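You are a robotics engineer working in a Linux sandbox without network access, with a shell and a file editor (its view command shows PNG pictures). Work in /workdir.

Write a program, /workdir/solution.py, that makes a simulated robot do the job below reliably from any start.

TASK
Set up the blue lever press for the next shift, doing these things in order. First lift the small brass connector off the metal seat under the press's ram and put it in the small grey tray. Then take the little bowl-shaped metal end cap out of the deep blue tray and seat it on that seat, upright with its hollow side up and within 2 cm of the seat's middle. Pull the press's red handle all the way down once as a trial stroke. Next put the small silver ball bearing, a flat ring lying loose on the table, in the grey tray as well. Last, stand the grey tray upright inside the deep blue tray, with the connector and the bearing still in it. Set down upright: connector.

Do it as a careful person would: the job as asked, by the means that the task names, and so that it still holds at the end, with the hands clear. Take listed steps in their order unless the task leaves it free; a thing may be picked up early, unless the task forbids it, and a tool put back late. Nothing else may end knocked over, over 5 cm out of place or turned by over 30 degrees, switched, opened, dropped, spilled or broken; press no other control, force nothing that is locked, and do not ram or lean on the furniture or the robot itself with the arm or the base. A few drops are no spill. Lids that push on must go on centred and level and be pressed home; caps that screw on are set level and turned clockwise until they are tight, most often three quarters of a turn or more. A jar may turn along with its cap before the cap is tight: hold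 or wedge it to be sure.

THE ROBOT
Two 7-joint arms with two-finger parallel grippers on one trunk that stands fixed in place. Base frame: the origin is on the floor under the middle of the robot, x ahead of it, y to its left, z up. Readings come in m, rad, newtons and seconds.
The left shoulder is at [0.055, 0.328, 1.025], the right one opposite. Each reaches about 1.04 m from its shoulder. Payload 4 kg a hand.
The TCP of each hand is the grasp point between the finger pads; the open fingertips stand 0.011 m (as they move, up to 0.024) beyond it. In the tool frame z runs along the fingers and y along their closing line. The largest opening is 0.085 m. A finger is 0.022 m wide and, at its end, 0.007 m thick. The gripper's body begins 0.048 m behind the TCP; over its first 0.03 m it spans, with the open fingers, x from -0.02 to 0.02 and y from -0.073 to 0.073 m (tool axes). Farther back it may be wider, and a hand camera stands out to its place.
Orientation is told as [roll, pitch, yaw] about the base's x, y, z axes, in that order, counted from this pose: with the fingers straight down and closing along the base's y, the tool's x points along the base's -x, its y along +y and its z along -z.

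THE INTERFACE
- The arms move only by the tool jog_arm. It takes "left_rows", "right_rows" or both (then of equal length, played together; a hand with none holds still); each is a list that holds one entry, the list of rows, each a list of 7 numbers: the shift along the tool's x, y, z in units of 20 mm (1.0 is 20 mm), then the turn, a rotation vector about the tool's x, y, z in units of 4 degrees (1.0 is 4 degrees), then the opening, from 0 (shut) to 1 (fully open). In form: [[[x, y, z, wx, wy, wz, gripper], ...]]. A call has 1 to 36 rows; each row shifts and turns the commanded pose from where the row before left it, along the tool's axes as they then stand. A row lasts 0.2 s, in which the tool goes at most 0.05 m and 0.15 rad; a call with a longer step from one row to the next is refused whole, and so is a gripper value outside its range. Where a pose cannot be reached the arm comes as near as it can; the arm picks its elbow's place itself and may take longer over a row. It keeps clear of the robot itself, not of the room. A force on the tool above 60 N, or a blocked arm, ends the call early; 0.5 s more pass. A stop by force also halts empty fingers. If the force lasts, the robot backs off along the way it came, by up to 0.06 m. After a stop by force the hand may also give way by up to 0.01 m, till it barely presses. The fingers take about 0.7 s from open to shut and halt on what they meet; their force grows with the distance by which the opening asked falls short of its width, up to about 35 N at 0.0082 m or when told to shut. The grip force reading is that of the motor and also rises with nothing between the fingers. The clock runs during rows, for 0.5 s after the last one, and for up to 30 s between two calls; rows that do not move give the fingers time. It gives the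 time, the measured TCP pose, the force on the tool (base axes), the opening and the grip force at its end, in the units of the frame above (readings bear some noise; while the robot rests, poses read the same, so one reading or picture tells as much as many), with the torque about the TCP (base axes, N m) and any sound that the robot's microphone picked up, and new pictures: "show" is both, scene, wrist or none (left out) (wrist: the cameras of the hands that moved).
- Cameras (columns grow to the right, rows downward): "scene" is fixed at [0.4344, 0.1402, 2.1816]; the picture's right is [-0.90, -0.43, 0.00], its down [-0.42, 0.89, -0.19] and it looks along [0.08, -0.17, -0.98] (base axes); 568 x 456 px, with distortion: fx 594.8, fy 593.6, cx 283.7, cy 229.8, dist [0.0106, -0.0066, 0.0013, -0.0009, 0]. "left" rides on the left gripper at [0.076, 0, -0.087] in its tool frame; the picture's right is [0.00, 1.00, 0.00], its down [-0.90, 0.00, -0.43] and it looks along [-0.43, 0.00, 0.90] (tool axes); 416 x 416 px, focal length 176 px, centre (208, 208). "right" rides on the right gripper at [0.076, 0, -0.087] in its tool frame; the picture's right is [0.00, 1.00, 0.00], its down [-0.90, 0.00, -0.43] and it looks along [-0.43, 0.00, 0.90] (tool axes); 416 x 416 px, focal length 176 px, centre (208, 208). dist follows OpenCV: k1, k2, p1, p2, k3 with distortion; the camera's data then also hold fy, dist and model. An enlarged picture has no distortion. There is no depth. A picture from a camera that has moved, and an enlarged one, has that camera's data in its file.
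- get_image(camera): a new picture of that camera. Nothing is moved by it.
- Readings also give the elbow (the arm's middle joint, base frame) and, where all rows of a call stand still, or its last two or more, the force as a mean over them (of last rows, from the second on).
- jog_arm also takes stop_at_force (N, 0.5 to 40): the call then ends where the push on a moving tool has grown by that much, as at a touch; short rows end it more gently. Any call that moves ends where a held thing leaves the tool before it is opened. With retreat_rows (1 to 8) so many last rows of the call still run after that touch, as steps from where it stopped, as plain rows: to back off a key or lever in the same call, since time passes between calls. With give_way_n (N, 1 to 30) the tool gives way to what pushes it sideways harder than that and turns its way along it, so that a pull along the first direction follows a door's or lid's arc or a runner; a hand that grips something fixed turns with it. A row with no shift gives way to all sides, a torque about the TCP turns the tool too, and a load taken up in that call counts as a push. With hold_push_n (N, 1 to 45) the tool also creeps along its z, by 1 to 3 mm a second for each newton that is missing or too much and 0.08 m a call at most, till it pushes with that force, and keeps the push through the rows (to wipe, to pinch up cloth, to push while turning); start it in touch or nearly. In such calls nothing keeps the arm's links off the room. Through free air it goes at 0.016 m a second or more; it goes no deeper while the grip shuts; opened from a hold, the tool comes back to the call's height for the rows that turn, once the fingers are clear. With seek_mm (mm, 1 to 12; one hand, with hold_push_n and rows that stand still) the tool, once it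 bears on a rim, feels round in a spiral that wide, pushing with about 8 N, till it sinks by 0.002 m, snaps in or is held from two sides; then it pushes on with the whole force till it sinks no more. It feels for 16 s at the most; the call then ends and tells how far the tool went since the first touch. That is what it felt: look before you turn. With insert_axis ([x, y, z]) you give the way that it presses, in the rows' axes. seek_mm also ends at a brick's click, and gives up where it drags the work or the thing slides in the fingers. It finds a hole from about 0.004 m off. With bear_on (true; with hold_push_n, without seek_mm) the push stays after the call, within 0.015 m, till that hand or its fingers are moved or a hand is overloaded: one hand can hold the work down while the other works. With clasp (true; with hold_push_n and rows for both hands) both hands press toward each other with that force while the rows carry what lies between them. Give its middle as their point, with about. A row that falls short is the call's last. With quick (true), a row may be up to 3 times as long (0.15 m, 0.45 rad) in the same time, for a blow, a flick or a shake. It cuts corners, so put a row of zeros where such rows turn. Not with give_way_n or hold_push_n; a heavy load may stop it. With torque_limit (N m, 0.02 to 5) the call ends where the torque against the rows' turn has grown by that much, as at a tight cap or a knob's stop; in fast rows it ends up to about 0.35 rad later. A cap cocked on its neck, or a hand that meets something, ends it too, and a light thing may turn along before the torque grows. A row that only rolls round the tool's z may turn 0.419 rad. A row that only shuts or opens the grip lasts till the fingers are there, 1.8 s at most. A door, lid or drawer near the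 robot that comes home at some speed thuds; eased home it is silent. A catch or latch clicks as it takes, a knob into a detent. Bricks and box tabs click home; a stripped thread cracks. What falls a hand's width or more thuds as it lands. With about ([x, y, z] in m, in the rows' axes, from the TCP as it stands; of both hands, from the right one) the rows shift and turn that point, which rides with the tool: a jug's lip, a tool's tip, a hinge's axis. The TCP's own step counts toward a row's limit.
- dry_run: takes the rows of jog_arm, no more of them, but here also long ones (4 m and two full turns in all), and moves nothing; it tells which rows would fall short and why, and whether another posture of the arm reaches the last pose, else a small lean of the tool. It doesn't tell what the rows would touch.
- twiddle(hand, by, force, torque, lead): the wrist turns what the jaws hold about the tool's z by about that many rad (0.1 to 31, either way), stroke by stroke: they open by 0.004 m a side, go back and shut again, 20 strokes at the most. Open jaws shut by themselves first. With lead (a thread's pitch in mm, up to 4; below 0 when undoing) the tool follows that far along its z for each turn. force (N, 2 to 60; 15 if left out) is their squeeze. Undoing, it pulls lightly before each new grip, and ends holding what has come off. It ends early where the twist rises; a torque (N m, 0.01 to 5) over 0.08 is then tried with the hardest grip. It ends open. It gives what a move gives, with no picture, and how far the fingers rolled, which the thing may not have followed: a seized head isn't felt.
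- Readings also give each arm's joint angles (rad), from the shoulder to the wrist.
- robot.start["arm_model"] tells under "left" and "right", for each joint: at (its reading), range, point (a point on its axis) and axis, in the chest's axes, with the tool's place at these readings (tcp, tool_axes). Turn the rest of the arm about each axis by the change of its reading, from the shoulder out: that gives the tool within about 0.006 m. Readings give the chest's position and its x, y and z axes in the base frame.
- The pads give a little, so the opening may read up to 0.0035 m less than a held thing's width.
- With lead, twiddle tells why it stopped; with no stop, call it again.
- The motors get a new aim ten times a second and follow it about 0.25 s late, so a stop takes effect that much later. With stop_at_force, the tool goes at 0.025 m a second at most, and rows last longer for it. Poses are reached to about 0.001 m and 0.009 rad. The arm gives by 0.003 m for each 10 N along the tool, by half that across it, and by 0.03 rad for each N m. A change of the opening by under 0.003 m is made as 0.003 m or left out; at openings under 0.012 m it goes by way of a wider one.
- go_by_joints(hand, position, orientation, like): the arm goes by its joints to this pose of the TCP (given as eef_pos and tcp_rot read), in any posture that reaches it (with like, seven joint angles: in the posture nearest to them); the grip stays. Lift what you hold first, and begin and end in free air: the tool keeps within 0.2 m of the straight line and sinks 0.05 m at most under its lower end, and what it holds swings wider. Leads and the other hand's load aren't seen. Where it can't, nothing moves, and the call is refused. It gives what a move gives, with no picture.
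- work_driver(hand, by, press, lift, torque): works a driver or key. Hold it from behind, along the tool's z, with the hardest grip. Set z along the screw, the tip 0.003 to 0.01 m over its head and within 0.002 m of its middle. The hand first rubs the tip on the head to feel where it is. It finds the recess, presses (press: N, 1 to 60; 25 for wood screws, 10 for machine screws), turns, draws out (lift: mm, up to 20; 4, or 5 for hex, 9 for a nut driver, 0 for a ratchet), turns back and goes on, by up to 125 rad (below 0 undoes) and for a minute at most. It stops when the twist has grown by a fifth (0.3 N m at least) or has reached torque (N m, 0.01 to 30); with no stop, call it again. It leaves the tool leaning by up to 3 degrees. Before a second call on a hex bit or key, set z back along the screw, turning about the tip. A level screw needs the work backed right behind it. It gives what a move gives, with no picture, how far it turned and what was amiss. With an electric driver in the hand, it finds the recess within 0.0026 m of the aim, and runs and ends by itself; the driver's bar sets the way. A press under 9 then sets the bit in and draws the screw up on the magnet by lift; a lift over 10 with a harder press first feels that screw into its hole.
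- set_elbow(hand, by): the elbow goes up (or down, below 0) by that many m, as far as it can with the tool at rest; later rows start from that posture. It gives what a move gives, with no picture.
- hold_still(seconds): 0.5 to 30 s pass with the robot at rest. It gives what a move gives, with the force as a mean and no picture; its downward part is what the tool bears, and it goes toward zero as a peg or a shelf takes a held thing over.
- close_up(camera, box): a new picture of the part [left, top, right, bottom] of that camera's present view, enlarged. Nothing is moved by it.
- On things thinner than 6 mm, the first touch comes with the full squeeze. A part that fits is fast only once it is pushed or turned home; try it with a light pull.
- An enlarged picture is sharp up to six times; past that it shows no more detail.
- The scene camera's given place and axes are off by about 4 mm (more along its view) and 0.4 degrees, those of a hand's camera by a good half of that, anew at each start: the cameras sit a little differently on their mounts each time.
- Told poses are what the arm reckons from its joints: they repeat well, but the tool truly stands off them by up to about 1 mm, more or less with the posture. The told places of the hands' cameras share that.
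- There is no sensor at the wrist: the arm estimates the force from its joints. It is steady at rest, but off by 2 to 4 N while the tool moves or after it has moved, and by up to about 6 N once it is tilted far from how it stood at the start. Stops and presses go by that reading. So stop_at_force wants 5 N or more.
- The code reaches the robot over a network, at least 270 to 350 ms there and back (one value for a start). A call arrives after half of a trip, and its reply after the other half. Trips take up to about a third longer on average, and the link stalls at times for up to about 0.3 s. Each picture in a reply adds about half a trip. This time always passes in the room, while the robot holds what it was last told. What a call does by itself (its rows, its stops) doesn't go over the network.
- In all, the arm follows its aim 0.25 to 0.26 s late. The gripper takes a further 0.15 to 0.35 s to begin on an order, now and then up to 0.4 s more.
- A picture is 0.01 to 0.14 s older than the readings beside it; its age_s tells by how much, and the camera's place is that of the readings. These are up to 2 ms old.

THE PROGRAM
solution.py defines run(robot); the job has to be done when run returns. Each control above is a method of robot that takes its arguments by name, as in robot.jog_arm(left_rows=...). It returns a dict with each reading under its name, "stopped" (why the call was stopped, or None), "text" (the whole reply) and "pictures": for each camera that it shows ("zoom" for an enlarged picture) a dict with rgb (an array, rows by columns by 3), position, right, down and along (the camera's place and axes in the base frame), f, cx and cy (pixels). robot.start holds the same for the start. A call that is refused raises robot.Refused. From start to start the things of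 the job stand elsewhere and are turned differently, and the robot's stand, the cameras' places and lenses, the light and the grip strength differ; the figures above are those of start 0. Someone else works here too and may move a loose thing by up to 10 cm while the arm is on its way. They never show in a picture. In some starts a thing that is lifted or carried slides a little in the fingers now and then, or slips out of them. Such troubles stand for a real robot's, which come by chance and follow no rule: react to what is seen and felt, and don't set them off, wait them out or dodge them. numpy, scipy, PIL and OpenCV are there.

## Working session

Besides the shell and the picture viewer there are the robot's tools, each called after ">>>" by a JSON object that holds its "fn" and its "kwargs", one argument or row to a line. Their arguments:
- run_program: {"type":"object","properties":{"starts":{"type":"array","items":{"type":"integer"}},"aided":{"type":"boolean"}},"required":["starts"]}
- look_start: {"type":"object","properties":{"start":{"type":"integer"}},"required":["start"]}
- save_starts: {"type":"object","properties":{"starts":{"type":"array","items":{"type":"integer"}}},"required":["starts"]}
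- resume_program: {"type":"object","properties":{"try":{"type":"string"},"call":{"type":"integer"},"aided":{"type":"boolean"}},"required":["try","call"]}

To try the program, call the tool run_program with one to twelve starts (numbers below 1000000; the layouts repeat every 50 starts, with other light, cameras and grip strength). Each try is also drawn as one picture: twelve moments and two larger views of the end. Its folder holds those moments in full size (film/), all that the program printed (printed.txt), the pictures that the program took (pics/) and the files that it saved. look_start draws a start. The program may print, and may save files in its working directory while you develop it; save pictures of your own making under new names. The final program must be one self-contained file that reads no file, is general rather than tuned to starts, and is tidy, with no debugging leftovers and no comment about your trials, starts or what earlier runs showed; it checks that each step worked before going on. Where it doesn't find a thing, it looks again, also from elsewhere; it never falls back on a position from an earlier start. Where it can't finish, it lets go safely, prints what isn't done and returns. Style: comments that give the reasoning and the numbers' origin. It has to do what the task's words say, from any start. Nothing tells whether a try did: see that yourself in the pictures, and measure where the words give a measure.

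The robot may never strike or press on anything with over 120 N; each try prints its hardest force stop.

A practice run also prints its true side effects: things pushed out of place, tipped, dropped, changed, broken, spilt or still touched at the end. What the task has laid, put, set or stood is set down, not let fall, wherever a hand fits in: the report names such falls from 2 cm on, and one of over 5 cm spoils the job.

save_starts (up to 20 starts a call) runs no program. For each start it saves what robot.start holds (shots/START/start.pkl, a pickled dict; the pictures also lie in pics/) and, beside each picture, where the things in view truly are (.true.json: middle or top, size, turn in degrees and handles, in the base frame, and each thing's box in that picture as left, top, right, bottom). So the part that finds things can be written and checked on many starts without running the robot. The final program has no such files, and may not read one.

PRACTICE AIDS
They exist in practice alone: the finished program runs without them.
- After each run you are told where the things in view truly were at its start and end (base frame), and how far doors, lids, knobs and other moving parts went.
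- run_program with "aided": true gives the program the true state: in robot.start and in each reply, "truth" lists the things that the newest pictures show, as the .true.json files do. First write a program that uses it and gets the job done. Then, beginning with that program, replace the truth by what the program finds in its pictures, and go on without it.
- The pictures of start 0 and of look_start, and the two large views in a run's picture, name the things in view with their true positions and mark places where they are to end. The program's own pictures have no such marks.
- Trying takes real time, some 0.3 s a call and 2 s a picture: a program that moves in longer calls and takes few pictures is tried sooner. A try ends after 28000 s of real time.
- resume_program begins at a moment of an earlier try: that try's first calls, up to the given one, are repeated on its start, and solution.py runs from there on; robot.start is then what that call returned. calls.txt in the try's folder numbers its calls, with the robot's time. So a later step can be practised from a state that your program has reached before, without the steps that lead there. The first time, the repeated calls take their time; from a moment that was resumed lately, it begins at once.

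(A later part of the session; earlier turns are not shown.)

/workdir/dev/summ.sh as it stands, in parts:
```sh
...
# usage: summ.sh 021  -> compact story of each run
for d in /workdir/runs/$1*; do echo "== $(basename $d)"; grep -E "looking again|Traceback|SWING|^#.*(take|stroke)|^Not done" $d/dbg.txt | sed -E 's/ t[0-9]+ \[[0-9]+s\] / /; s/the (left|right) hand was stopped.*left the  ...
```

```bash
cd /workdir && cat dev/p3_vision.py && cat dev/t_state.py dev/t_map.py && ls runs | tail -30
```

```text
# ---------------------------------------------------------------------------
# Seeing.  Every thing has a known shape, so it is found by sliding its edges
# over a picture until the contrast across them is greatest.
# ---------------------------------------------------------------------------
def ramp(x, zero, one):
    return np.clip((x - zero) / (one - zero), 0.0, 1.0)


def colour_layer(rgb, name):
    """How much each pixel looks like a material; ratios are used, since the light varies."""
    if name == "rgb":
        return np.log(rgb + 25.0)
    r, g, b = rgb[..., 0], rgb[..., 1], rgb[..., 2]
    top = rgb.max(-1) + 15.0
    if name in ("blue", "press"):
        # Green lies 0.2 to 0.35 of the way from red to blue on the tray, 0.5 to 0.65 on the press.
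        light = ramp((g - r) / np.maximum(b - r, 10.0), 0.36, 0.50)
        blue = ramp((b - r) / top, 0.15, 0.45) * ramp((b - g) / top, 0.03, 0.16)
        return blue * (light if name == "press" else 1 - light)
    if name == "grey":
        return ramp((rgb.max(-1) - rgb.min(-1)) / top, 0.50, 0.05)
    if name == "red":
        return np.clip((r - np.maximum(g, b)) / top, -0.15, 0.3) / 0.3
    if name == "brass":
        # Its sides mirror the green mat and look olive, but it never has much blue.
        return ramp((np.minimum(r, g + 5) - b) / top, -0.05, 0.22)
    return -top / 150   # "dark"


class View:
    def __init__(self, picture, shift=0.0):
        self.rgb = np.asarray(picture["rgb"], np.float32)
        self.origin = np.array(picture["position"]) + shift
        self.axes = Rotation.from_matrix([picture[k] for k in ("right", "down", "along")]).as_matrix()
        self.focal = np.array([picture["f"], picture.get("fy", picture["f"])])
        self.centre = np.array([picture["cx"], picture["cy"]]) - 0.5   # to array indices
        self.dist = picture.get("dist")
        self.open = np.ones(self.rgb.shape[:2], np.uint8)   # 0 where something stands in the way
        self.layers = {}

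    def pixels(self, points):
        p = (points - self.origin) @ self.axes.T
        xy = p[..., :2] / np.maximum(p[..., 2:], 0.01)
        if self.dist is not None:
            k1, k2, p1, p2, k3 = self.dist
            r2 = np.minimum((xy ** 2).sum(-1, keepdims=True), 2.0)
            xy = xy * (1 + r2 * (k1 + r2 * (k2 + r2 * k3)) + 2 * xy @ [[p2], [p1]]) + r2 * [p2, p1]
        return np.clip(xy * self.focal + self.centre, -1e4, 1e4)

    def scale(self, point):
        """Pixels a metre at this point."""
        return self.focal[0] / max((point - self.origin) @ self.axes[2], 0.01)

    def rays(self, pixels):
        xy = (np.asarray(pixels) - self.centre) / self.focal
        return unit(np.concatenate([xy, np.ones_like(xy[..., :1])], -1)) @ self.axes

    def on_level(self, pixel, z):
        ray = self.rays(pixel)
        return self.origin + ray * (z - self.origin[2]) / ray[2]

    def down_to(self, z, bench):
        """This view without the pixels whose rays meet something before they come down to height z."""
        rows, columns = self.open.shape
        rays = self.rays(grid(np.arange(1.5, rows, 4), np.arange(1.5, columns, 4))[:, ::-1])
        end = (z - self.origin[2]) / np.minimum(rays[:, 2], -0.02)
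        gone = np.zeros(len(rays))
        for _ in range(40):   # each ray may safely go on as far as the nearest solid is away
            on = gone < end
            gone[on] += np.maximum(bench.distance(self.origin + gone[on, None] * rays[on], False), 0) * 1.2
        free = np.uint8(gone >= end).reshape(len(np.arange(1.5, rows, 4)), -1)
        view = copy.copy(self)
        view.open = self.open & cv2.resize(free, (columns, rows), interpolation=cv2.INTER_NEAREST)
        return view

    def shows(self, points, margin=0.0):
        """Which points are in plain view, together with this much round them."""
        size = 2 * int(margin * self.scale(points.mean(0))) + 1
        inner = cv2.erode(self.open, np.ones((size, size), np.uint8), borderValue=0)
        return self.read(inner, points[:, None])[:, 0] > 0

    def hide(self, points, margin=0.0):
        """Masks out the convex body that has these corners."""
        points = points[(points - self.origin) @ self.axes[2] > 0.01]
        if len(points) >= 3:
            hull = cv2.convexHull(np.int32(self.pixels(points)))
            cv2.fillConvexPoly(self.open, hull, 0)
            cv2.polylines(self.open, [hull], True, 0, int(min(200, 2 * margin * self.scale(points.mean(0)))) + 1)

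    def layer(self, name, blur):
        blur = round(2 * np.log2(max(blur, 0.5)))
        if (name, blur) not in self.layers:
            if name not in self.layers:
                self.layers[name] = colour_layer(cv2.GaussianBlur(self.rgb, (0, 0), 0.6), name)
            self.layers[name, blur] = cv2.GaussianBlur(self.layers[name], (0, 0), 2 ** (blur / 2))
        return self.layers[name, blur]

    def read(self, image, points):
        """An image's values at rows of points; zero outside the picture."""
        at = np.float32(self.pixels(points))
        return np.concatenate([cv2.remap(image, part, None, cv2.INTER_LINEAR)
                               for part in np.array_split(at, len(at) // 30000 + 1)])

    def contrast(self, edges, poses, width):
        """At each pose: the mean contrast across the edges (about 0 to 1), and the share in view.

        edges is a list of (layer, full contrast, points, outward directions) in the thing's axes.
        A material has to lie inside its edge; an "rgb" edge counts whichever side is brighter.
        """
        total, seen, count = 0.0, 0.0, 0
        blur = 0.6 * width * self.scale(apply(poses[0], edges[0][2].mean(0)))
        for name, full, at, out in edges:
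            def change(way):
                ends = [apply(poses, at + side * width * way) for side in (-1, 1)]
                return self.read(self.layer(name, blur), ends[0]) - self.read(self.layer(name, blur), ends[1]), ends

            step, (inner, outer) = change(out)
            if name == "rgb":   # an edge that crosses the expected one does not count
                lengthwise = change(unit(np.cross(out, at - apply(np.linalg.inv(poses[0]), self.origin))))[0]
                step = np.maximum(np.abs(step).mean(-1) - 2 * np.abs(lengthwise).mean(-1), 0)
            visible = self.read(self.open, inner) & self.read(self.open, outer)
            total = total + (visible * step / (np.abs(step) + full)).sum(-1)
            seen, count = seen + visible.sum(-1), count + len(at)
        # A few edges that happen to be in view must not make a good score by themselves.
        return total / np.maximum(seen, 0.45 * count), seen / count


def line_edge(corners, spacing):
    """Points on a level outline that runs anticlockwise, and the directions out of it."""
    line = polyline(corners, spacing)
    return (line[1:] + line[:-1]) / 2, unit(np.cross(np.diff(line, axis=0), UP))


def ring_edge(radius, z, n=32):
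    return circle(radius, z, n), circle(1.0, 0.0, n)


def unhidden(view, T, outlines, profile, spacing):
    """Those points on a turned part's outlines that the part itself does not hide, and the directions across them.

    profile is the part's half section, as (radius, height) corners.
    """
    eye = apply(np.linalg.inv(T), view.origin)
    at, out = map(np.concatenate, zip(*(line_edge([*line, line[0]], spacing) for line in outlines)))
    sight = unit(eye - at)
    ray = at[:, None] + np.arange(0.0015, 0.04, 0.001)[:, None] * sight[:, None]
    r, z = np.hypot(ray[..., :1], ray[..., 1:2]), ray[..., 2:]
    (r0, z0), (r1, z1) = np.transpose(profile), np.roll(profile, 1, 0).T
    crossings = ((z0 > z) != (z1 > z)) & (r < r0 + (z - z0) * (r1 - r0) / (z1 - z0 + 1e-12))
    bare = ~np.any(crossings.sum(-1) % 2, 1)
    return at[bare], unit(np.cross(np.cross(UP, out), sight))[bare]


def silhouette(view, T, bodies, spacing):
    """The outline of a union of convex bodies at pose T, as this view sees it."""
    eye = apply(np.linalg.inv(T), view.origin)
    facing = unit(np.concatenate(bodies).mean(0) - eye)
    across = np.linalg.svd(facing[None])[2][1:]

    def flat(points):
        return np.float32(1000 * (points - eye) @ across.T / ((points - eye) @ facing)[:, None])

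    hulls = [body[cv2.convexHull(flat(body), returnPoints=False)[:, 0]] for body in bodies]
    at, out = [], []
    for hull in hulls:
        line = polyline([*hull, hull[0]], spacing)
        middle = (line[1:] + line[:-1]) / 2
        normal = unit(np.cross(np.diff(line, axis=0), middle - eye))
        normal *= np.sign(((middle - hull.mean(0)) * normal).sum(-1, keepdims=True))
        bare = np.array([all(cv2.pointPolygonTest(flat(other), p.tolist(), False) < 0
                             for other in hulls if other is not hull)
                         for p in flat(middle + 0.3 * spacing * normal)])
        at.append(middle[bare])
        out.append(normal[bare])
    return np.concatenate(at), np.concatenate(out)


PRESS_BODIES = [box_corners((-PLATE_HALF[0], -PLATE_HALF[1], TABLE_Z), (*PLATE_HALF, PLATE_Z)),
                box_corners(BEAM_LOW, BEAM_HIGH),
                box_corners((0.030, -0.025, BEAM_HIGH[2]), (0.070, 0.025, 1.185))]
CAP_PROFILE = [(0.024, 0.004), (0.024, 0.0063), (0.0198, 0.0078), (0.0181, 0.016), (0.0131, 0.016), (0.0108, 0.0136),
               (0.0108, 0.009), (0.0, 0.009), (0.0, 0.004)]
UPTURNED_PROFILE = [(0.024, 0.004), (0.024, 0.0063), (0.0181, 0.016)]
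HEXAGON, BARB_TIP = circle(0.012, 0.0105, 6), circle(0.004, 0.036, 12)
CONNECTOR_BODIES = [np.concatenate([HEXAGON, HEXAGON * [1, 1, 0]]),
                    np.concatenate([circle(0.0057, 0.0105, 12), circle(0.0057, 0.031, 12), BARB_TIP])]
BARB_PROFILE = [(0.0057, 0.0), (0.0057, 0.031), (0.004, 0.036), (0.0, 0.036), (0.0, 0.0)]
HANDLE_BODY = apply(pose(turn([0, -LEVER_REST, 0]), PIVOT),
                    np.concatenate([circle(HANDLE_RADIUS, z, 12) for z in (HANDLE_FROM, HANDLE_TO)]))


def tray_body(name):
    return box_corners((*-TRAY_HALF[name], 0.003), (*TRAY_HALF[name], TRAY_HEIGHT[name]))


def edges_of(name, view, T):
    """The edges by which a thing at about the pose T is known."""
    if name == "press":
        return [("press", 0.3, *silhouette(view, T, PRESS_BODIES, 0.015)),
                ("red", 0.3, *silhouette(view, T, [HANDLE_BODY], 0.015))]
    if name == "seat":
        # The rim's top mirrors the ceiling and is grey; its sides mirror the blue plate.
        outer, inner = (line_edge(rectangle([h, h], SEAT_Z + SEAT_RIM), 0.004) for h in (SEAT_HALF, POCKET_HALF))
        return [("grey", 0.3, *outer), ("rgb", 0.2, *outer), ("rgb", 0.2, *inner)]
    if name in TRAY_HALF:
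        half, top = TRAY_HALF[name], TRAY_HEIGHT[name]
        return [(name, 0.15, *silhouette(view, T, [tray_body(name)], half[1] / 7)),
                ("rgb", 0.15, *line_edge(rectangle(half, top), half[1] / 4)),
                ("rgb", 0.15, *line_edge(rectangle(half - TRAY_RIM, top), half[1] / 4))]
    if name == "cap" and not upright(T):   # a plain disc
        outline = silhouette(view, T, [np.concatenate([circle(r, z, 32) for r, z in UPTURNED_PROFILE])], 0.005)
        return [("grey", 0.3, *outline), ("rgb", 0.15, *outline)]
    if name == "cap":
        return [("rgb", 0.15, *unhidden(view, T, [circle(r, z, 24) for r, z in CAP_PROFILE[:6]], CAP_PROFILE, 1.0))]
    if name == "bearing":
        seal, bore = ring_edge(0.0088, 0.007, 16), ring_edge(0.0056, 0.007, 16)
        return [("red", 0.2, *seal), ("red", 0.2, bore[0], -bore[1]), ("rgb", 0.3, *ring_edge(0.011, 0.007, 16))]
    outline = silhouette(view, T, CONNECTOR_BODIES, 0.003)
    if not upright(T):
        return [("brass", 0.3, *outline), ("rgb", 0.15, *outline)]
    # The connector's sides mirror the mat; only what faces up is sure to look like brass.
    tops = unhidden(view, T, [HEXAGON, BARB_TIP], BARB_PROFILE, 0.003)
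    return [("brass", 0.3, *tops), ("rgb", 0.15, *tops), ("rgb", 0.15, *outline)]


# For each thing: the width of the first, coarse search step, and the arm on which a turn acts (0: round).
SEARCH = {"press": (0.012, 0.15), "seat": (0.002, 0.0), "blue": (0.008, 0.13),
          "grey": (0.006, 0.085), "cap": (0.002, 0.0), "bearing": (0.0015, 0.0), "connector": (0.002, 0.012)}


def nudged(T, steps):
    """T shifted on the level and turned about its own foot by rows of (dx, dy, dyaw)."""
    return pose(turn(steps[:, 2:3] * UP) @ T[:3, :3], T[:3, 3] + steps * [1, 1, 0])


def polish(view, name, T, width):
    """Climbs from T to the best fit with ever finer steps; gives the pose, its score and share in view."""
    arm = SEARCH[name][1]
    near = np.arange(-2, 3) / 2
    # A round part's rings lie close together, so the search reaches past the next one.
    steps = grid(near, near, near / arm) if arm else grid(*[np.arange(-12, 13) / 2] * 2, [0.0])
    finest = max(1.2 / view.scale(T[:3, 3]), SEARCH[name][0] / 5)
    width = max(width, finest)
    while True:
        edges = edges_of(name, view, T)
        for stride in (width, width / 2) if width > finest else (width, width / 2, width / 4):
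            poses = nudged(T, steps * stride)
            score, seen = view.contrast(edges, poses, width)
            T = poses[score.argmax()]
        if width <= finest:
            return T, score.max(), seen[score.argmax()]
        width = max(width / 2, finest)


def search(view, name, spots, turns, tries=4):
    """The best fit of a thing, starting from any of these spots in any of these turns."""
    if not len(spots):
        return None, 0.0, 0.0
    width = max(SEARCH[name][0], 1.0 / view.scale(spots.mean(0)))
    poses, scores = [], []
    for R in turns:
        edges = edges_of(name, view, shifted(R, spots.mean(0)))
        poses.append(shifted(R, spots))
        scores += [view.contrast(edges, part, width)[0] for part in np.array_split(poses[-1], len(spots) // 5000 + 1)]
    poses, scores, fits = np.concatenate(poses), np.concatenate(scores), []
    while len(fits) < tries and scores.max() > -1:
        T = poses[scores.argmax()]
        fits.append(polish(view, name, T, width))
        # The next try starts from a different hill.
        scores[(np.linalg.norm(poses[:, :3, 3] - T[:3, 3], axis=1) < 2.5 * width)
               & (np.abs(poses[:, :3, 0] @ T[:3, 0]) > 0.95)] = -1
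    return max(fits, key=lambda fit: fit[1])


def disc(centre, radius, step):
    line = np.arange(-int(radius / step), int(radius / step) + 1) * step
    offsets = grid(line, line, [0.0])
    return centre + offsets[np.linalg.norm(offsets, axis=1) <= radius]


def yawed(degrees):
    return standing(np.radians(degrees)[:, None] * UP)


def find_press(view):
    """The press is the largest light blue patch; it faces the robot to within a right angle."""
    count, labels, stats, centres = cv2.connectedComponentsWithStats(np.uint8(view.layer("press", 3) > 0.4))
    fits = [(None, 0.0, 0.0)]
    for i in 1 + np.argsort(-stats[1:, cv2.CC_STAT_AREA])[:2]:
        guess = view.on_level(centres[i], (PLATE_Z + BEAM_HIGH[2]) / 2) * [1, 1, 0]
        turns = yawed(np.degrees(np.arctan2(guess[1], guess[0])) + np.arange(-90, 91, 6))
        fits.append(search(view, "press", disc(guess, 0.15, 0.015), turns))
    return max(fits, key=lambda fit: fit[1])


def find_thing(view, name, spots):
    """Searches only those spots where the thing's colour shows; a part may be upright or fallen."""
    layer, size, least = {"blue": ("blue", 0.04, 0.3), "grey": ("grey", 0.025, 0.4), "cap": ("grey", 0.010, 0.3),
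                          "bearing": ("red", 0.004, -0.35), "connector": ("brass", 0.004, 0.2)}[name]
    if len(spots):
        points = spots + (0.010 if name == "connector" else height_of(name) / 2) * UP
        colour = view.read(view.layer(layer, size * view.scale(points.mean(0))), points[:, None])[:, 0]
        # A tray may be known by its rim while its middle is hidden.
        spots = spots[(colour > least) | (name in TRAY_HALF) & ~view.shows(points, size)]
    turns = np.arange(0, 180, 6) if name in TRAY_HALF else np.arange(0, 60, 15) if name == "connector" else np.zeros(1)
    best = search(view, name, spots, yawed(turns))
    if name in FALLEN:
        T, score, seen = search(view, name, spots, yawed(np.arange(0, 360, 360 if name == "cap" else 15)) @ FALLEN[name])
        # An upright cap has the disc's outline too, so the disc wins only where the rings are missing.
        best = max(best, (T, score * (0.55 if name == "cap" else 1.0), seen), key=lambda fit: fit[1])
    return best


def mount_error(view, tool):
    """Where a hand's camera truly sits against its told place (tool axes), from the open fingertips."""
    y, z, at, out = 0.0430, 0.0105, [], []
    lines = [([[PAD_HALF, y, z], [-PAD_HALF, y, z], [-PAD_HALF, y, z - 0.030]], [0, -1, 0]),
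             ([[PAD_HALF, y + 0.006, z], [PAD_HALF, y, z]], [0.8, 0, 0.6])]
    for (corners, outward), side in itertools.product(lines, ([1, 1, 1], [1, -1, 1])):
        at.append(polyline(corners, 0.0012)[1:-1] * side)
        out.append(np.tile(np.multiply(outward, side), (len(at[-1]), 1)))
    edges = [("dark", 0.4, np.concatenate(at), np.concatenate(out))]
    best, near = np.zeros(3), np.arange(-4, 5)
    for width, stride in ((0.003, 0.0015), (0.0015, 0.0007), (0.0007, 0.0003), (0.0007, 0.0001)):
        steps = best + grid(near, near, near) * stride
        best = steps[view.contrast(edges, tool @ pose(p=steps), width)[0].argmax()]
    return -best


class Eyes:
    """Takes pictures, corrected for how the cameras sit and masked where the robot is in the way."""

    def __init__(self, rig):
        self.rig = rig
        self.first = {camera: View(picture) for camera, picture in rig.state["pictures"].items()}
        self.first_tool = {hand: rig.tool(hand) for hand in HANDS}
        self.mount = {hand: np.zeros(3) for hand in HANDS}
        self.scene_shift = np.zeros(3)
        for hand in HANDS:
            tips = View(self.picture(hand, rig.tool(hand)[:3, 3], 0.06))
            self.mount[hand] = mount_error(tips, rig.tool(hand))

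    def picture(self, camera, centre=None, radius=0.0):
        """The camera's whole view, or an enlargement that takes in a ball round centre."""
        if centre is not None:
            lens = self.first[camera]
            if camera in HANDS:
                centre = apply(self.first_tool[camera] @ np.linalg.inv(self.rig.tool(camera)), centre)
            size = np.array(lens.open.shape[::-1])
            half = size * max(radius * lens.scale(centre) / size.min(), 1 / 12)   # sharp up to six times
            if half[0] < 0.45 * size[0]:
                middle = np.clip(lens.pixels(centre), half, size - half)
                box = np.round([*(middle - half), *(middle + half)]).astype(int).tolist()
                return self.rig.robot.close_up(camera=camera, box=box)["pictures"]["zoom"]
        return self.rig.robot.get_image(camera=camera)["pictures"][camera]

    def view(self, camera, centre=None, radius=0.0):
        rig, picture = self.rig, self.picture(camera, centre, radius)
        if camera == "scene":
            view = View(picture, self.scene_shift)
            for hand in HANDS:
                centres, radii = rig.body(hand, rig.joints(hand)[None])
                for ball, r in zip(centres[0], radii):
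                    cv2.circle(view.open, np.int32(view.pixels(ball)).tolist(), int(r * view.scale(ball)), 0, -1)
            return view
        tool = rig.tool(camera)
        view = View(picture, tool[:3, :3] @ self.mount[camera])
        view.hide(apply(tool, box_corners(*PALM)))
        for outline, half in finger_outlines(rig.opening(camera)):
            sides = finger_points(outline, half, 1.0)
            for finger in (sides[:2], sides[2:]):
                view.hide(apply(tool, np.concatenate(finger)), 0.001)
        return view
from t_plan import *
import glob
def state(run,n):
    first=pickle.load(open(f'/workdir/runs/{run}/first.pkl','rb')); st=pickle.load(open(f'/workdir/runs/{run}/state_{n:03d}.pkl','rb'))
    rig=Rig(Fake(first))
    for h in HANDS: rig.state[h+'_joint angles']=rig.parked[h]
    B=Bench(None); vars(B).update(st['_bench']); return rig,B
from t_plan import *
for s in map(int,sys.argv[1:]):
    rig,B=setup(s); B=B.without('connector'); out=['start %d'%s]
    stops=np.concatenate(list(itertools.islice(resting_places(rig,B,'cap'),2)))
    for y in np.linspace(-0.053,0.053,5):
        row=''
        for x in np.linspace(-0.088,0.088,7):
            B.things['cap']=pose(B.press[:3,:3],apply(B.things['blue'],[x,y,0.007]))
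            L=plan_leg(rig,B,'cap',stops,0.0,None,12)
            row+=' %2.0f'%np.degrees(np.arccos(-L.grip.tool[2,2])) if L else ' ..'
        out.append(row)
    print('\n'.join(out),flush=True)
017_start1
017_start3
018_start2
018_start4
018_start5
019_start10
019_start11
019_start12
019_start13
019_start14
019_start15
019_start16
019_start17
019_start6
019_start7
019_start8
019_start9
020_start11
021_start13
021_start18
021_start19
021_start20
021_start21
021_start22
021_start23
021_start24
021_start25
021_start26
021_start27
021_start28
```

```bash
cd /workdir && for b in 019 021; do for d in runs/${b}*; do f=$d/dbg.txt; [ -f $f ] || f=$d/printed.txt; echo "== $(basename $d)"; grep -E "looking again|Traceback|^#.*(take|stroke)|^Not done" $f | sed -E 's/^#[0-9]+ t[0-9]+ \[[0-9]+s\] //; s/the (left|right) hand was stopped.*left the tool.*/SLIP/; s/; looking again//; s/take //; s/lean //; s/ cost [0-9.]+//; s/ final True//; s/ final False/*/; s/left/L/; s/right/R/' | tr '\n' ';' | cut -c1-520; echo; done; done
```

```text
== 019_start10
grey L 30u*;connector R 60u;cap R 10u*;cap R 55u;cap R 55u;stroke ;the R arm did not swing as planned: None;stroke ;bearing L 10u;the grip on the bearing missed;bearing R 10d;grey L 0d;

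== 019_start11
connector R 60u*;connector L 10u;cap R 20u*;cap R 55u;stroke ;cap R 60u;bearing L 40u*;the grip on the bearing missed;bearing L 40u*;bearing L 0d;grey L 10d;

== 019_start12
connector R 55u;cap R 10u*;cap R 55u;stroke ;bearing L 20u;grey L 0d;

== 019_start13
connector R 60u;SLIP;connector R 123u*;connector R 63u*;connector L 10u;cap R 10u*;the cap has been moved;no way to move the cap was found;no way to move the cap was found;no way to move the cap was found;no way to move the cap was found;Not done, or not confirmed: the cap is on the seat; the trial stroke is made; the bearing is in the grey tray; the grey tray stands in the blue one;

== 019_start14
grey L 45u*;connector L 60u;cap R 10u*;cap R 55u;stroke ;bearing L 0d;grey L 0d;

== 019_start15
connector L 60u;cap L 10u*;the cap is not where it was;cap L 10u*;cap L 55u;cap L 55u;SLIP;cap L 55u;cap L 55u;SLIP;cap L 55u;the grip on the cap missed;cap L 55u;SLIP;cap L 55u;stroke ;the L arm did not swing as planned: None;stroke ;cap L 65u;SLIP;cap L 120d*;cap L 55u;bearing L 10u;grey L 0d;

== 019_start16
connector R 60u;cap R 10u*;cap R 55u;SLIP;cap R 55u;cap R 55u;stroke ;bearing L 10u;grey L 10d;

== 019_start17
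connector L 60u;the grey is not where it was;SLIP;grey L 40u*;connector L 0d;cap R 10u*;cap R 55u;stroke ;bearing L 30u;SLIP;bearing L 10u;grey L 0d;SLIP;grey L 0d;

== 019_start6
connector R 60u;cap R 10u*;cap R 60u;no way to move the cap was found;no way to move the cap was found;no way to move the cap was found;no way to move the cap was found;Not done, or not confirmed: the cap is on the seat; the trial stroke is made; the bearing is in the grey tray; the grey tray stands in the blue one;

== 019_start7
connector L 60u;cap R 30u*;cap R 55u;stroke ;bearing L 20d;SLIP;bearing L 40u*;bearing L 0d;grey R 0d;

== 019_start8
connector L 60u;cap R 10u*;the cap is not where it was;cap R 0d*;cap L 60u;cap R 55u;cap R 55u;stroke ;bearing L 10u;grey L 0d;

== 019_start9
grey L 50u*;connector R 50u;cap R 10u*;the cap is not where it was;cap R 20u*;cap R 55u;cap R 55u;stroke ;bearing L 0d;grey L 10u;

== 021_start13
connector R 60u;cap R 10u*;cap R 40d;SLIP;cap R 40d;cap R 60u;the grip on the cap missed;cap R 60u;the grip on the cap missed;cap R 60u;the grip on the cap missed;cap R 60u;the grip on the cap missed;Not done, or not confirmed: the cap is on the seat; the trial stroke is made; the bearing is in the grey tray; the grey tray stands in the blue one;

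== 021_start18
grey L 30u*;the grip on the grey missed;grey L 40u*;connector L 60u;cap R 10u*;cap L 55u;the R arm did not swing as planned: None;cap L 55u;stroke ;bearing L 0d;grey L 10u;

== 021_start19
connector L 60u;cap R 20u*;the grip on the cap missed;cap R 10u*;cap R 55u;stroke ;bearing L 0d;grey L 0d;

== 021_start20
grey L 20u*;connector R 60u;cap R 30u*;cap R 55u;stroke ;bearing R 0d;grey R 0d;

== 021_start21
connector L 60u;cap R 20u*;SLIP;cap R 20u*;SLIP;cap R 160d*;cap R 125d*;cap R 55u;stroke ;bearing L 20u;grey L 0d;

== 021_start22
connector R 55u;cap L 10u*;cap R 55u;stroke ;bearing L 30u*;bearing L 0d;grey L 0d;

== 021_start23
grey L 50u*;SLIP;grey L 50u*;the grey has been moved;grey L 50u*;connector L 60u;cap R 20u*;SLIP;cap R 20u*;SLIP;cap R 20u*;SLIP;cap R 20u*;SLIP;Not done, or not confirmed: the cap is on the seat; the trial stroke is made; the bearing is in the grey tray; the grey tray stands in the blue one;

== 021_start24
connector L 60u;cap R 20u*;cap R 60u;stroke ;bearing L 0d;grey L 10d;

== 021_start25
grey L 30u*;connector R 55u;cap R 10u*;cap R 55u;SLIP;cap R 55u;stroke ;bearing L 10d;the bearing is not where it was;bearing R 10u*;bearing L 0d;grey L 0d;

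== 021_start26
connector R 60u;cap R 10u*;cap R 55u;stroke ;bearing L 0d;grey L 10d;

== 021_start27
connector L 60u;cap R 10u*;the grip on the cap missed;cap R 50u;stroke ;the R arm did not swing as planned: None;stroke ;bearing L 20u;grey L 0d;

== 021_start28
grey L 30u*;connector R 60u;cap R 10u*;cap R 55u;SLIP;cap R 55u;SLIP;cap R 55u;stroke ;bearing R 10u;grey R 0d;
```

```bash
cd /workdir && grep -n -A22 "take cap L\|take cap left lean 65u" runs/019_start15/printed.txt | cut -c1-190 | head -50; ls runs/019_start15; grep -n "in hand" runs/021*/dbg.txt | cut -c1-170
```

```text
190:#344 t720 [1279s] take cap left lean 65u cost 1.2 final True
191-   #358 t744 see seat      leftz  s0.58 v0.74 [0.7806 0.4285 0.    ] err   0.6  -1.5
192-   #361 t749 see seat      leftz  s0.60 v0.64 [0.7816 0.4287 0.    ] err   1.6  -1.3
193-   #362 t752 jog_arm left [0.7702, 0.4304, 0.9248] F [-2.0, 0.5, 2.2] op 0.0564 
194-   #363 t754 jog_arm left [0.7709, 0.4306, 0.9147] F [-0.1, -1.3, 1.5] op 0.0564 
195-   #364 shut: 0.0364 [0.7 0.8 3.2]
196-   #365 t757 jog_arm left [0.7713, 0.4319, 0.9132] F [-0.7, 1.7, 0.4] op 0.0216 stopped in row 1 (left hand): the held thing left the tool; the commanded pose is now the measured one
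197-the left hand was stopped: stopped in row 1 (left hand): the held thing left the tool; the commanded pose is now the measured one; looking again
198-#365 t757 [1349s] withdraw 
199-#367 t760 [1356s] find cap
200-   #368 t760 see cap       scenez s0.09 v0.89 [0.7787 0.4334 0.81  ] 
201-#368 t760 [1358s] hunt cap
202-   #380 t784 see cap       scenez s0.22 v1.00 [0.6559 0.4703 0.75  ] 
203-   #380 t784 see cap       scenez s0.62 v1.00 [0.655  0.4678 0.766 ] 
204-   #380 t784 see cap       scenez s0.13 v1.00 [0.772  0.4327 0.81  ] 
205-   #381 t784 see cap       scenez s0.20 v1.00 [0.6558 0.4699 0.75  ] 
206-   #381 t784 see cap       scenez s0.62 v1.00 [0.655  0.4678 0.766 ] 
207-#381 t784 [1413s] take cap left lean 120d cost 3.8 final False
208-   #393 t813 see cap       leftz  s0.08 v1.00 [0.6541 0.4644 0.75  ] 
209-   #394 t813 see cap       leftz  s0.12 v1.00 [0.6512 0.4692 0.75  ] 
210-   #394 t813 see cap       leftz  s0.55 v1.00 [0.6547 0.4644 0.766 ] 
211-   #394 t813 see cap       leftz  s0.14 v1.00 [0.7731 0.4184 0.81  ] 
212-   #397 t821 see cap       leftz  s0.10 v1.00 [0.6478 0.4618 0.75  ] 
calls.txt
film
film.png
first.pkl
log.pkl
pics
printed.txt
solution.py
state_002.pkl
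state_066.pkl
state_082.pkl
state_116.pkl
state_144.pkl
state_161.pkl
state_198.pkl
state_216.pkl
state_247.pkl
state_266.pkl
state_308.pkl
state_314.pkl
state_339.pkl
state_367.pkl
state_412.pkl
state_445.pkl
state_474.pkl
state_506.pkl
state_522.pkl
runs/021_start13/dbg.txt:72:   in hand: slid [-5.0275 -0.7174 -2.989 ] err [-4.9887  2.7721  2.897 ] tilt 2
runs/021_start18/dbg.txt:82:   in hand: slid [-0.5829 -0.7763 -0.0008] err [-0.1616 -0.765   1.3022] tilt 0
runs/021_start18/dbg.txt:121:   in hand: slid [ 0.0752  0.7254 -2.9989] err [-0.3465 -0.4684 -2.7671] tilt 0
runs/021_start19/dbg.txt:89:   in hand: slid [-0.7135 -0.904  -0.001 ] err [ 0.3013 -0.8763  2.3022] tilt 1
runs/021_start19/dbg.txt:128:   in hand: slid [-0.0788 -1.8907 -1.0002] err [-0.2261  0.4122 -0.7379] tilt 0
runs/021_start20/dbg.txt:85:   in hand: slid [ 0.0938 -0.7581 -0.998 ] err [-0.3891 -0.4565  1.1232] tilt 0
runs/021_start20/dbg.txt:120:   in hand: slid [ 0.6049 -0.6806 -1.9993] err [-0.4154  0.112  -0.785 ] tilt 0
runs/021_start21/dbg.txt:115:   in hand: slid [-0.8444 -0.4952 -0.9997] err [-0.8744  0.0676  0.2126] tilt 0
runs/021_start21/dbg.txt:150:   in hand: slid [ 1.0722 -1.2742  0.0079] err [-0.2561  0.7816 -0.1667] tilt 0
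runs/021_start22/dbg.txt:54:   in hand: slid [-0.2193 -0.3339 -7.0023] err [-1.1813 -0.7162  0.0821] tilt 0
runs/021_start22/dbg.txt:99:   in hand: slid [ 0.2629 -0.7638  0.0036] err [-1.3823  1.4219 -0.1374] tilt 0
runs/021_start24/dbg.txt:56:   in hand: slid [-0.2199 -0.511  -2.0009] err [-0.4754 -1.2421  1.7105] tilt 1
runs/021_start24/dbg.txt:93:   in hand: slid [ 0.7416 -1.7854 -1.0062] err [-0.3764 -0.1037 -1.3615] tilt 0
runs/021_start25/dbg.txt:81:   in hand: slid [ 1.2133 -0.7508 -3.0041] err [-1.44   -0.0361  0.944 ] tilt 1
runs/021_start25/dbg.txt:139:   in hand: slid [1.7608 0.5883 1.0023] err [-1.287  -0.7227  1.1622] tilt 0
runs/021_start26/dbg.txt:52:   in hand: slid [-0.3188  0.3176 -0.0002] err [-0.5375  0.8131  1.1815] tilt 0
runs/021_start26/dbg.txt:91:   in hand: slid [ 0.4662 -0.9304 -2.006 ] err [ 0.5242  0.5657 -1.505 ] tilt 0
runs/021_start27/dbg.txt:61:   in hand: slid [ 7.7522  0.3967 -5.9724] err [-0.5439  0.4901  0.2473] tilt 0
runs/021_start27/dbg.txt:102:   in hand: slid [-0.8106 -0.8655  0.0001] err [ 1.1204  0.2851 -0.0378] tilt 0
runs/021_start28/dbg.txt:98:   in hand: slid [ 0.1016 -0.0782 -1.0004] err [0.081  0.5698 2.4232] tilt 0
runs/021_start28/dbg.txt:136:   in hand: slid [-0.0871  0.7062  0.0014] err [ 0.2141 -0.2121 -0.0849] tilt 0
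```

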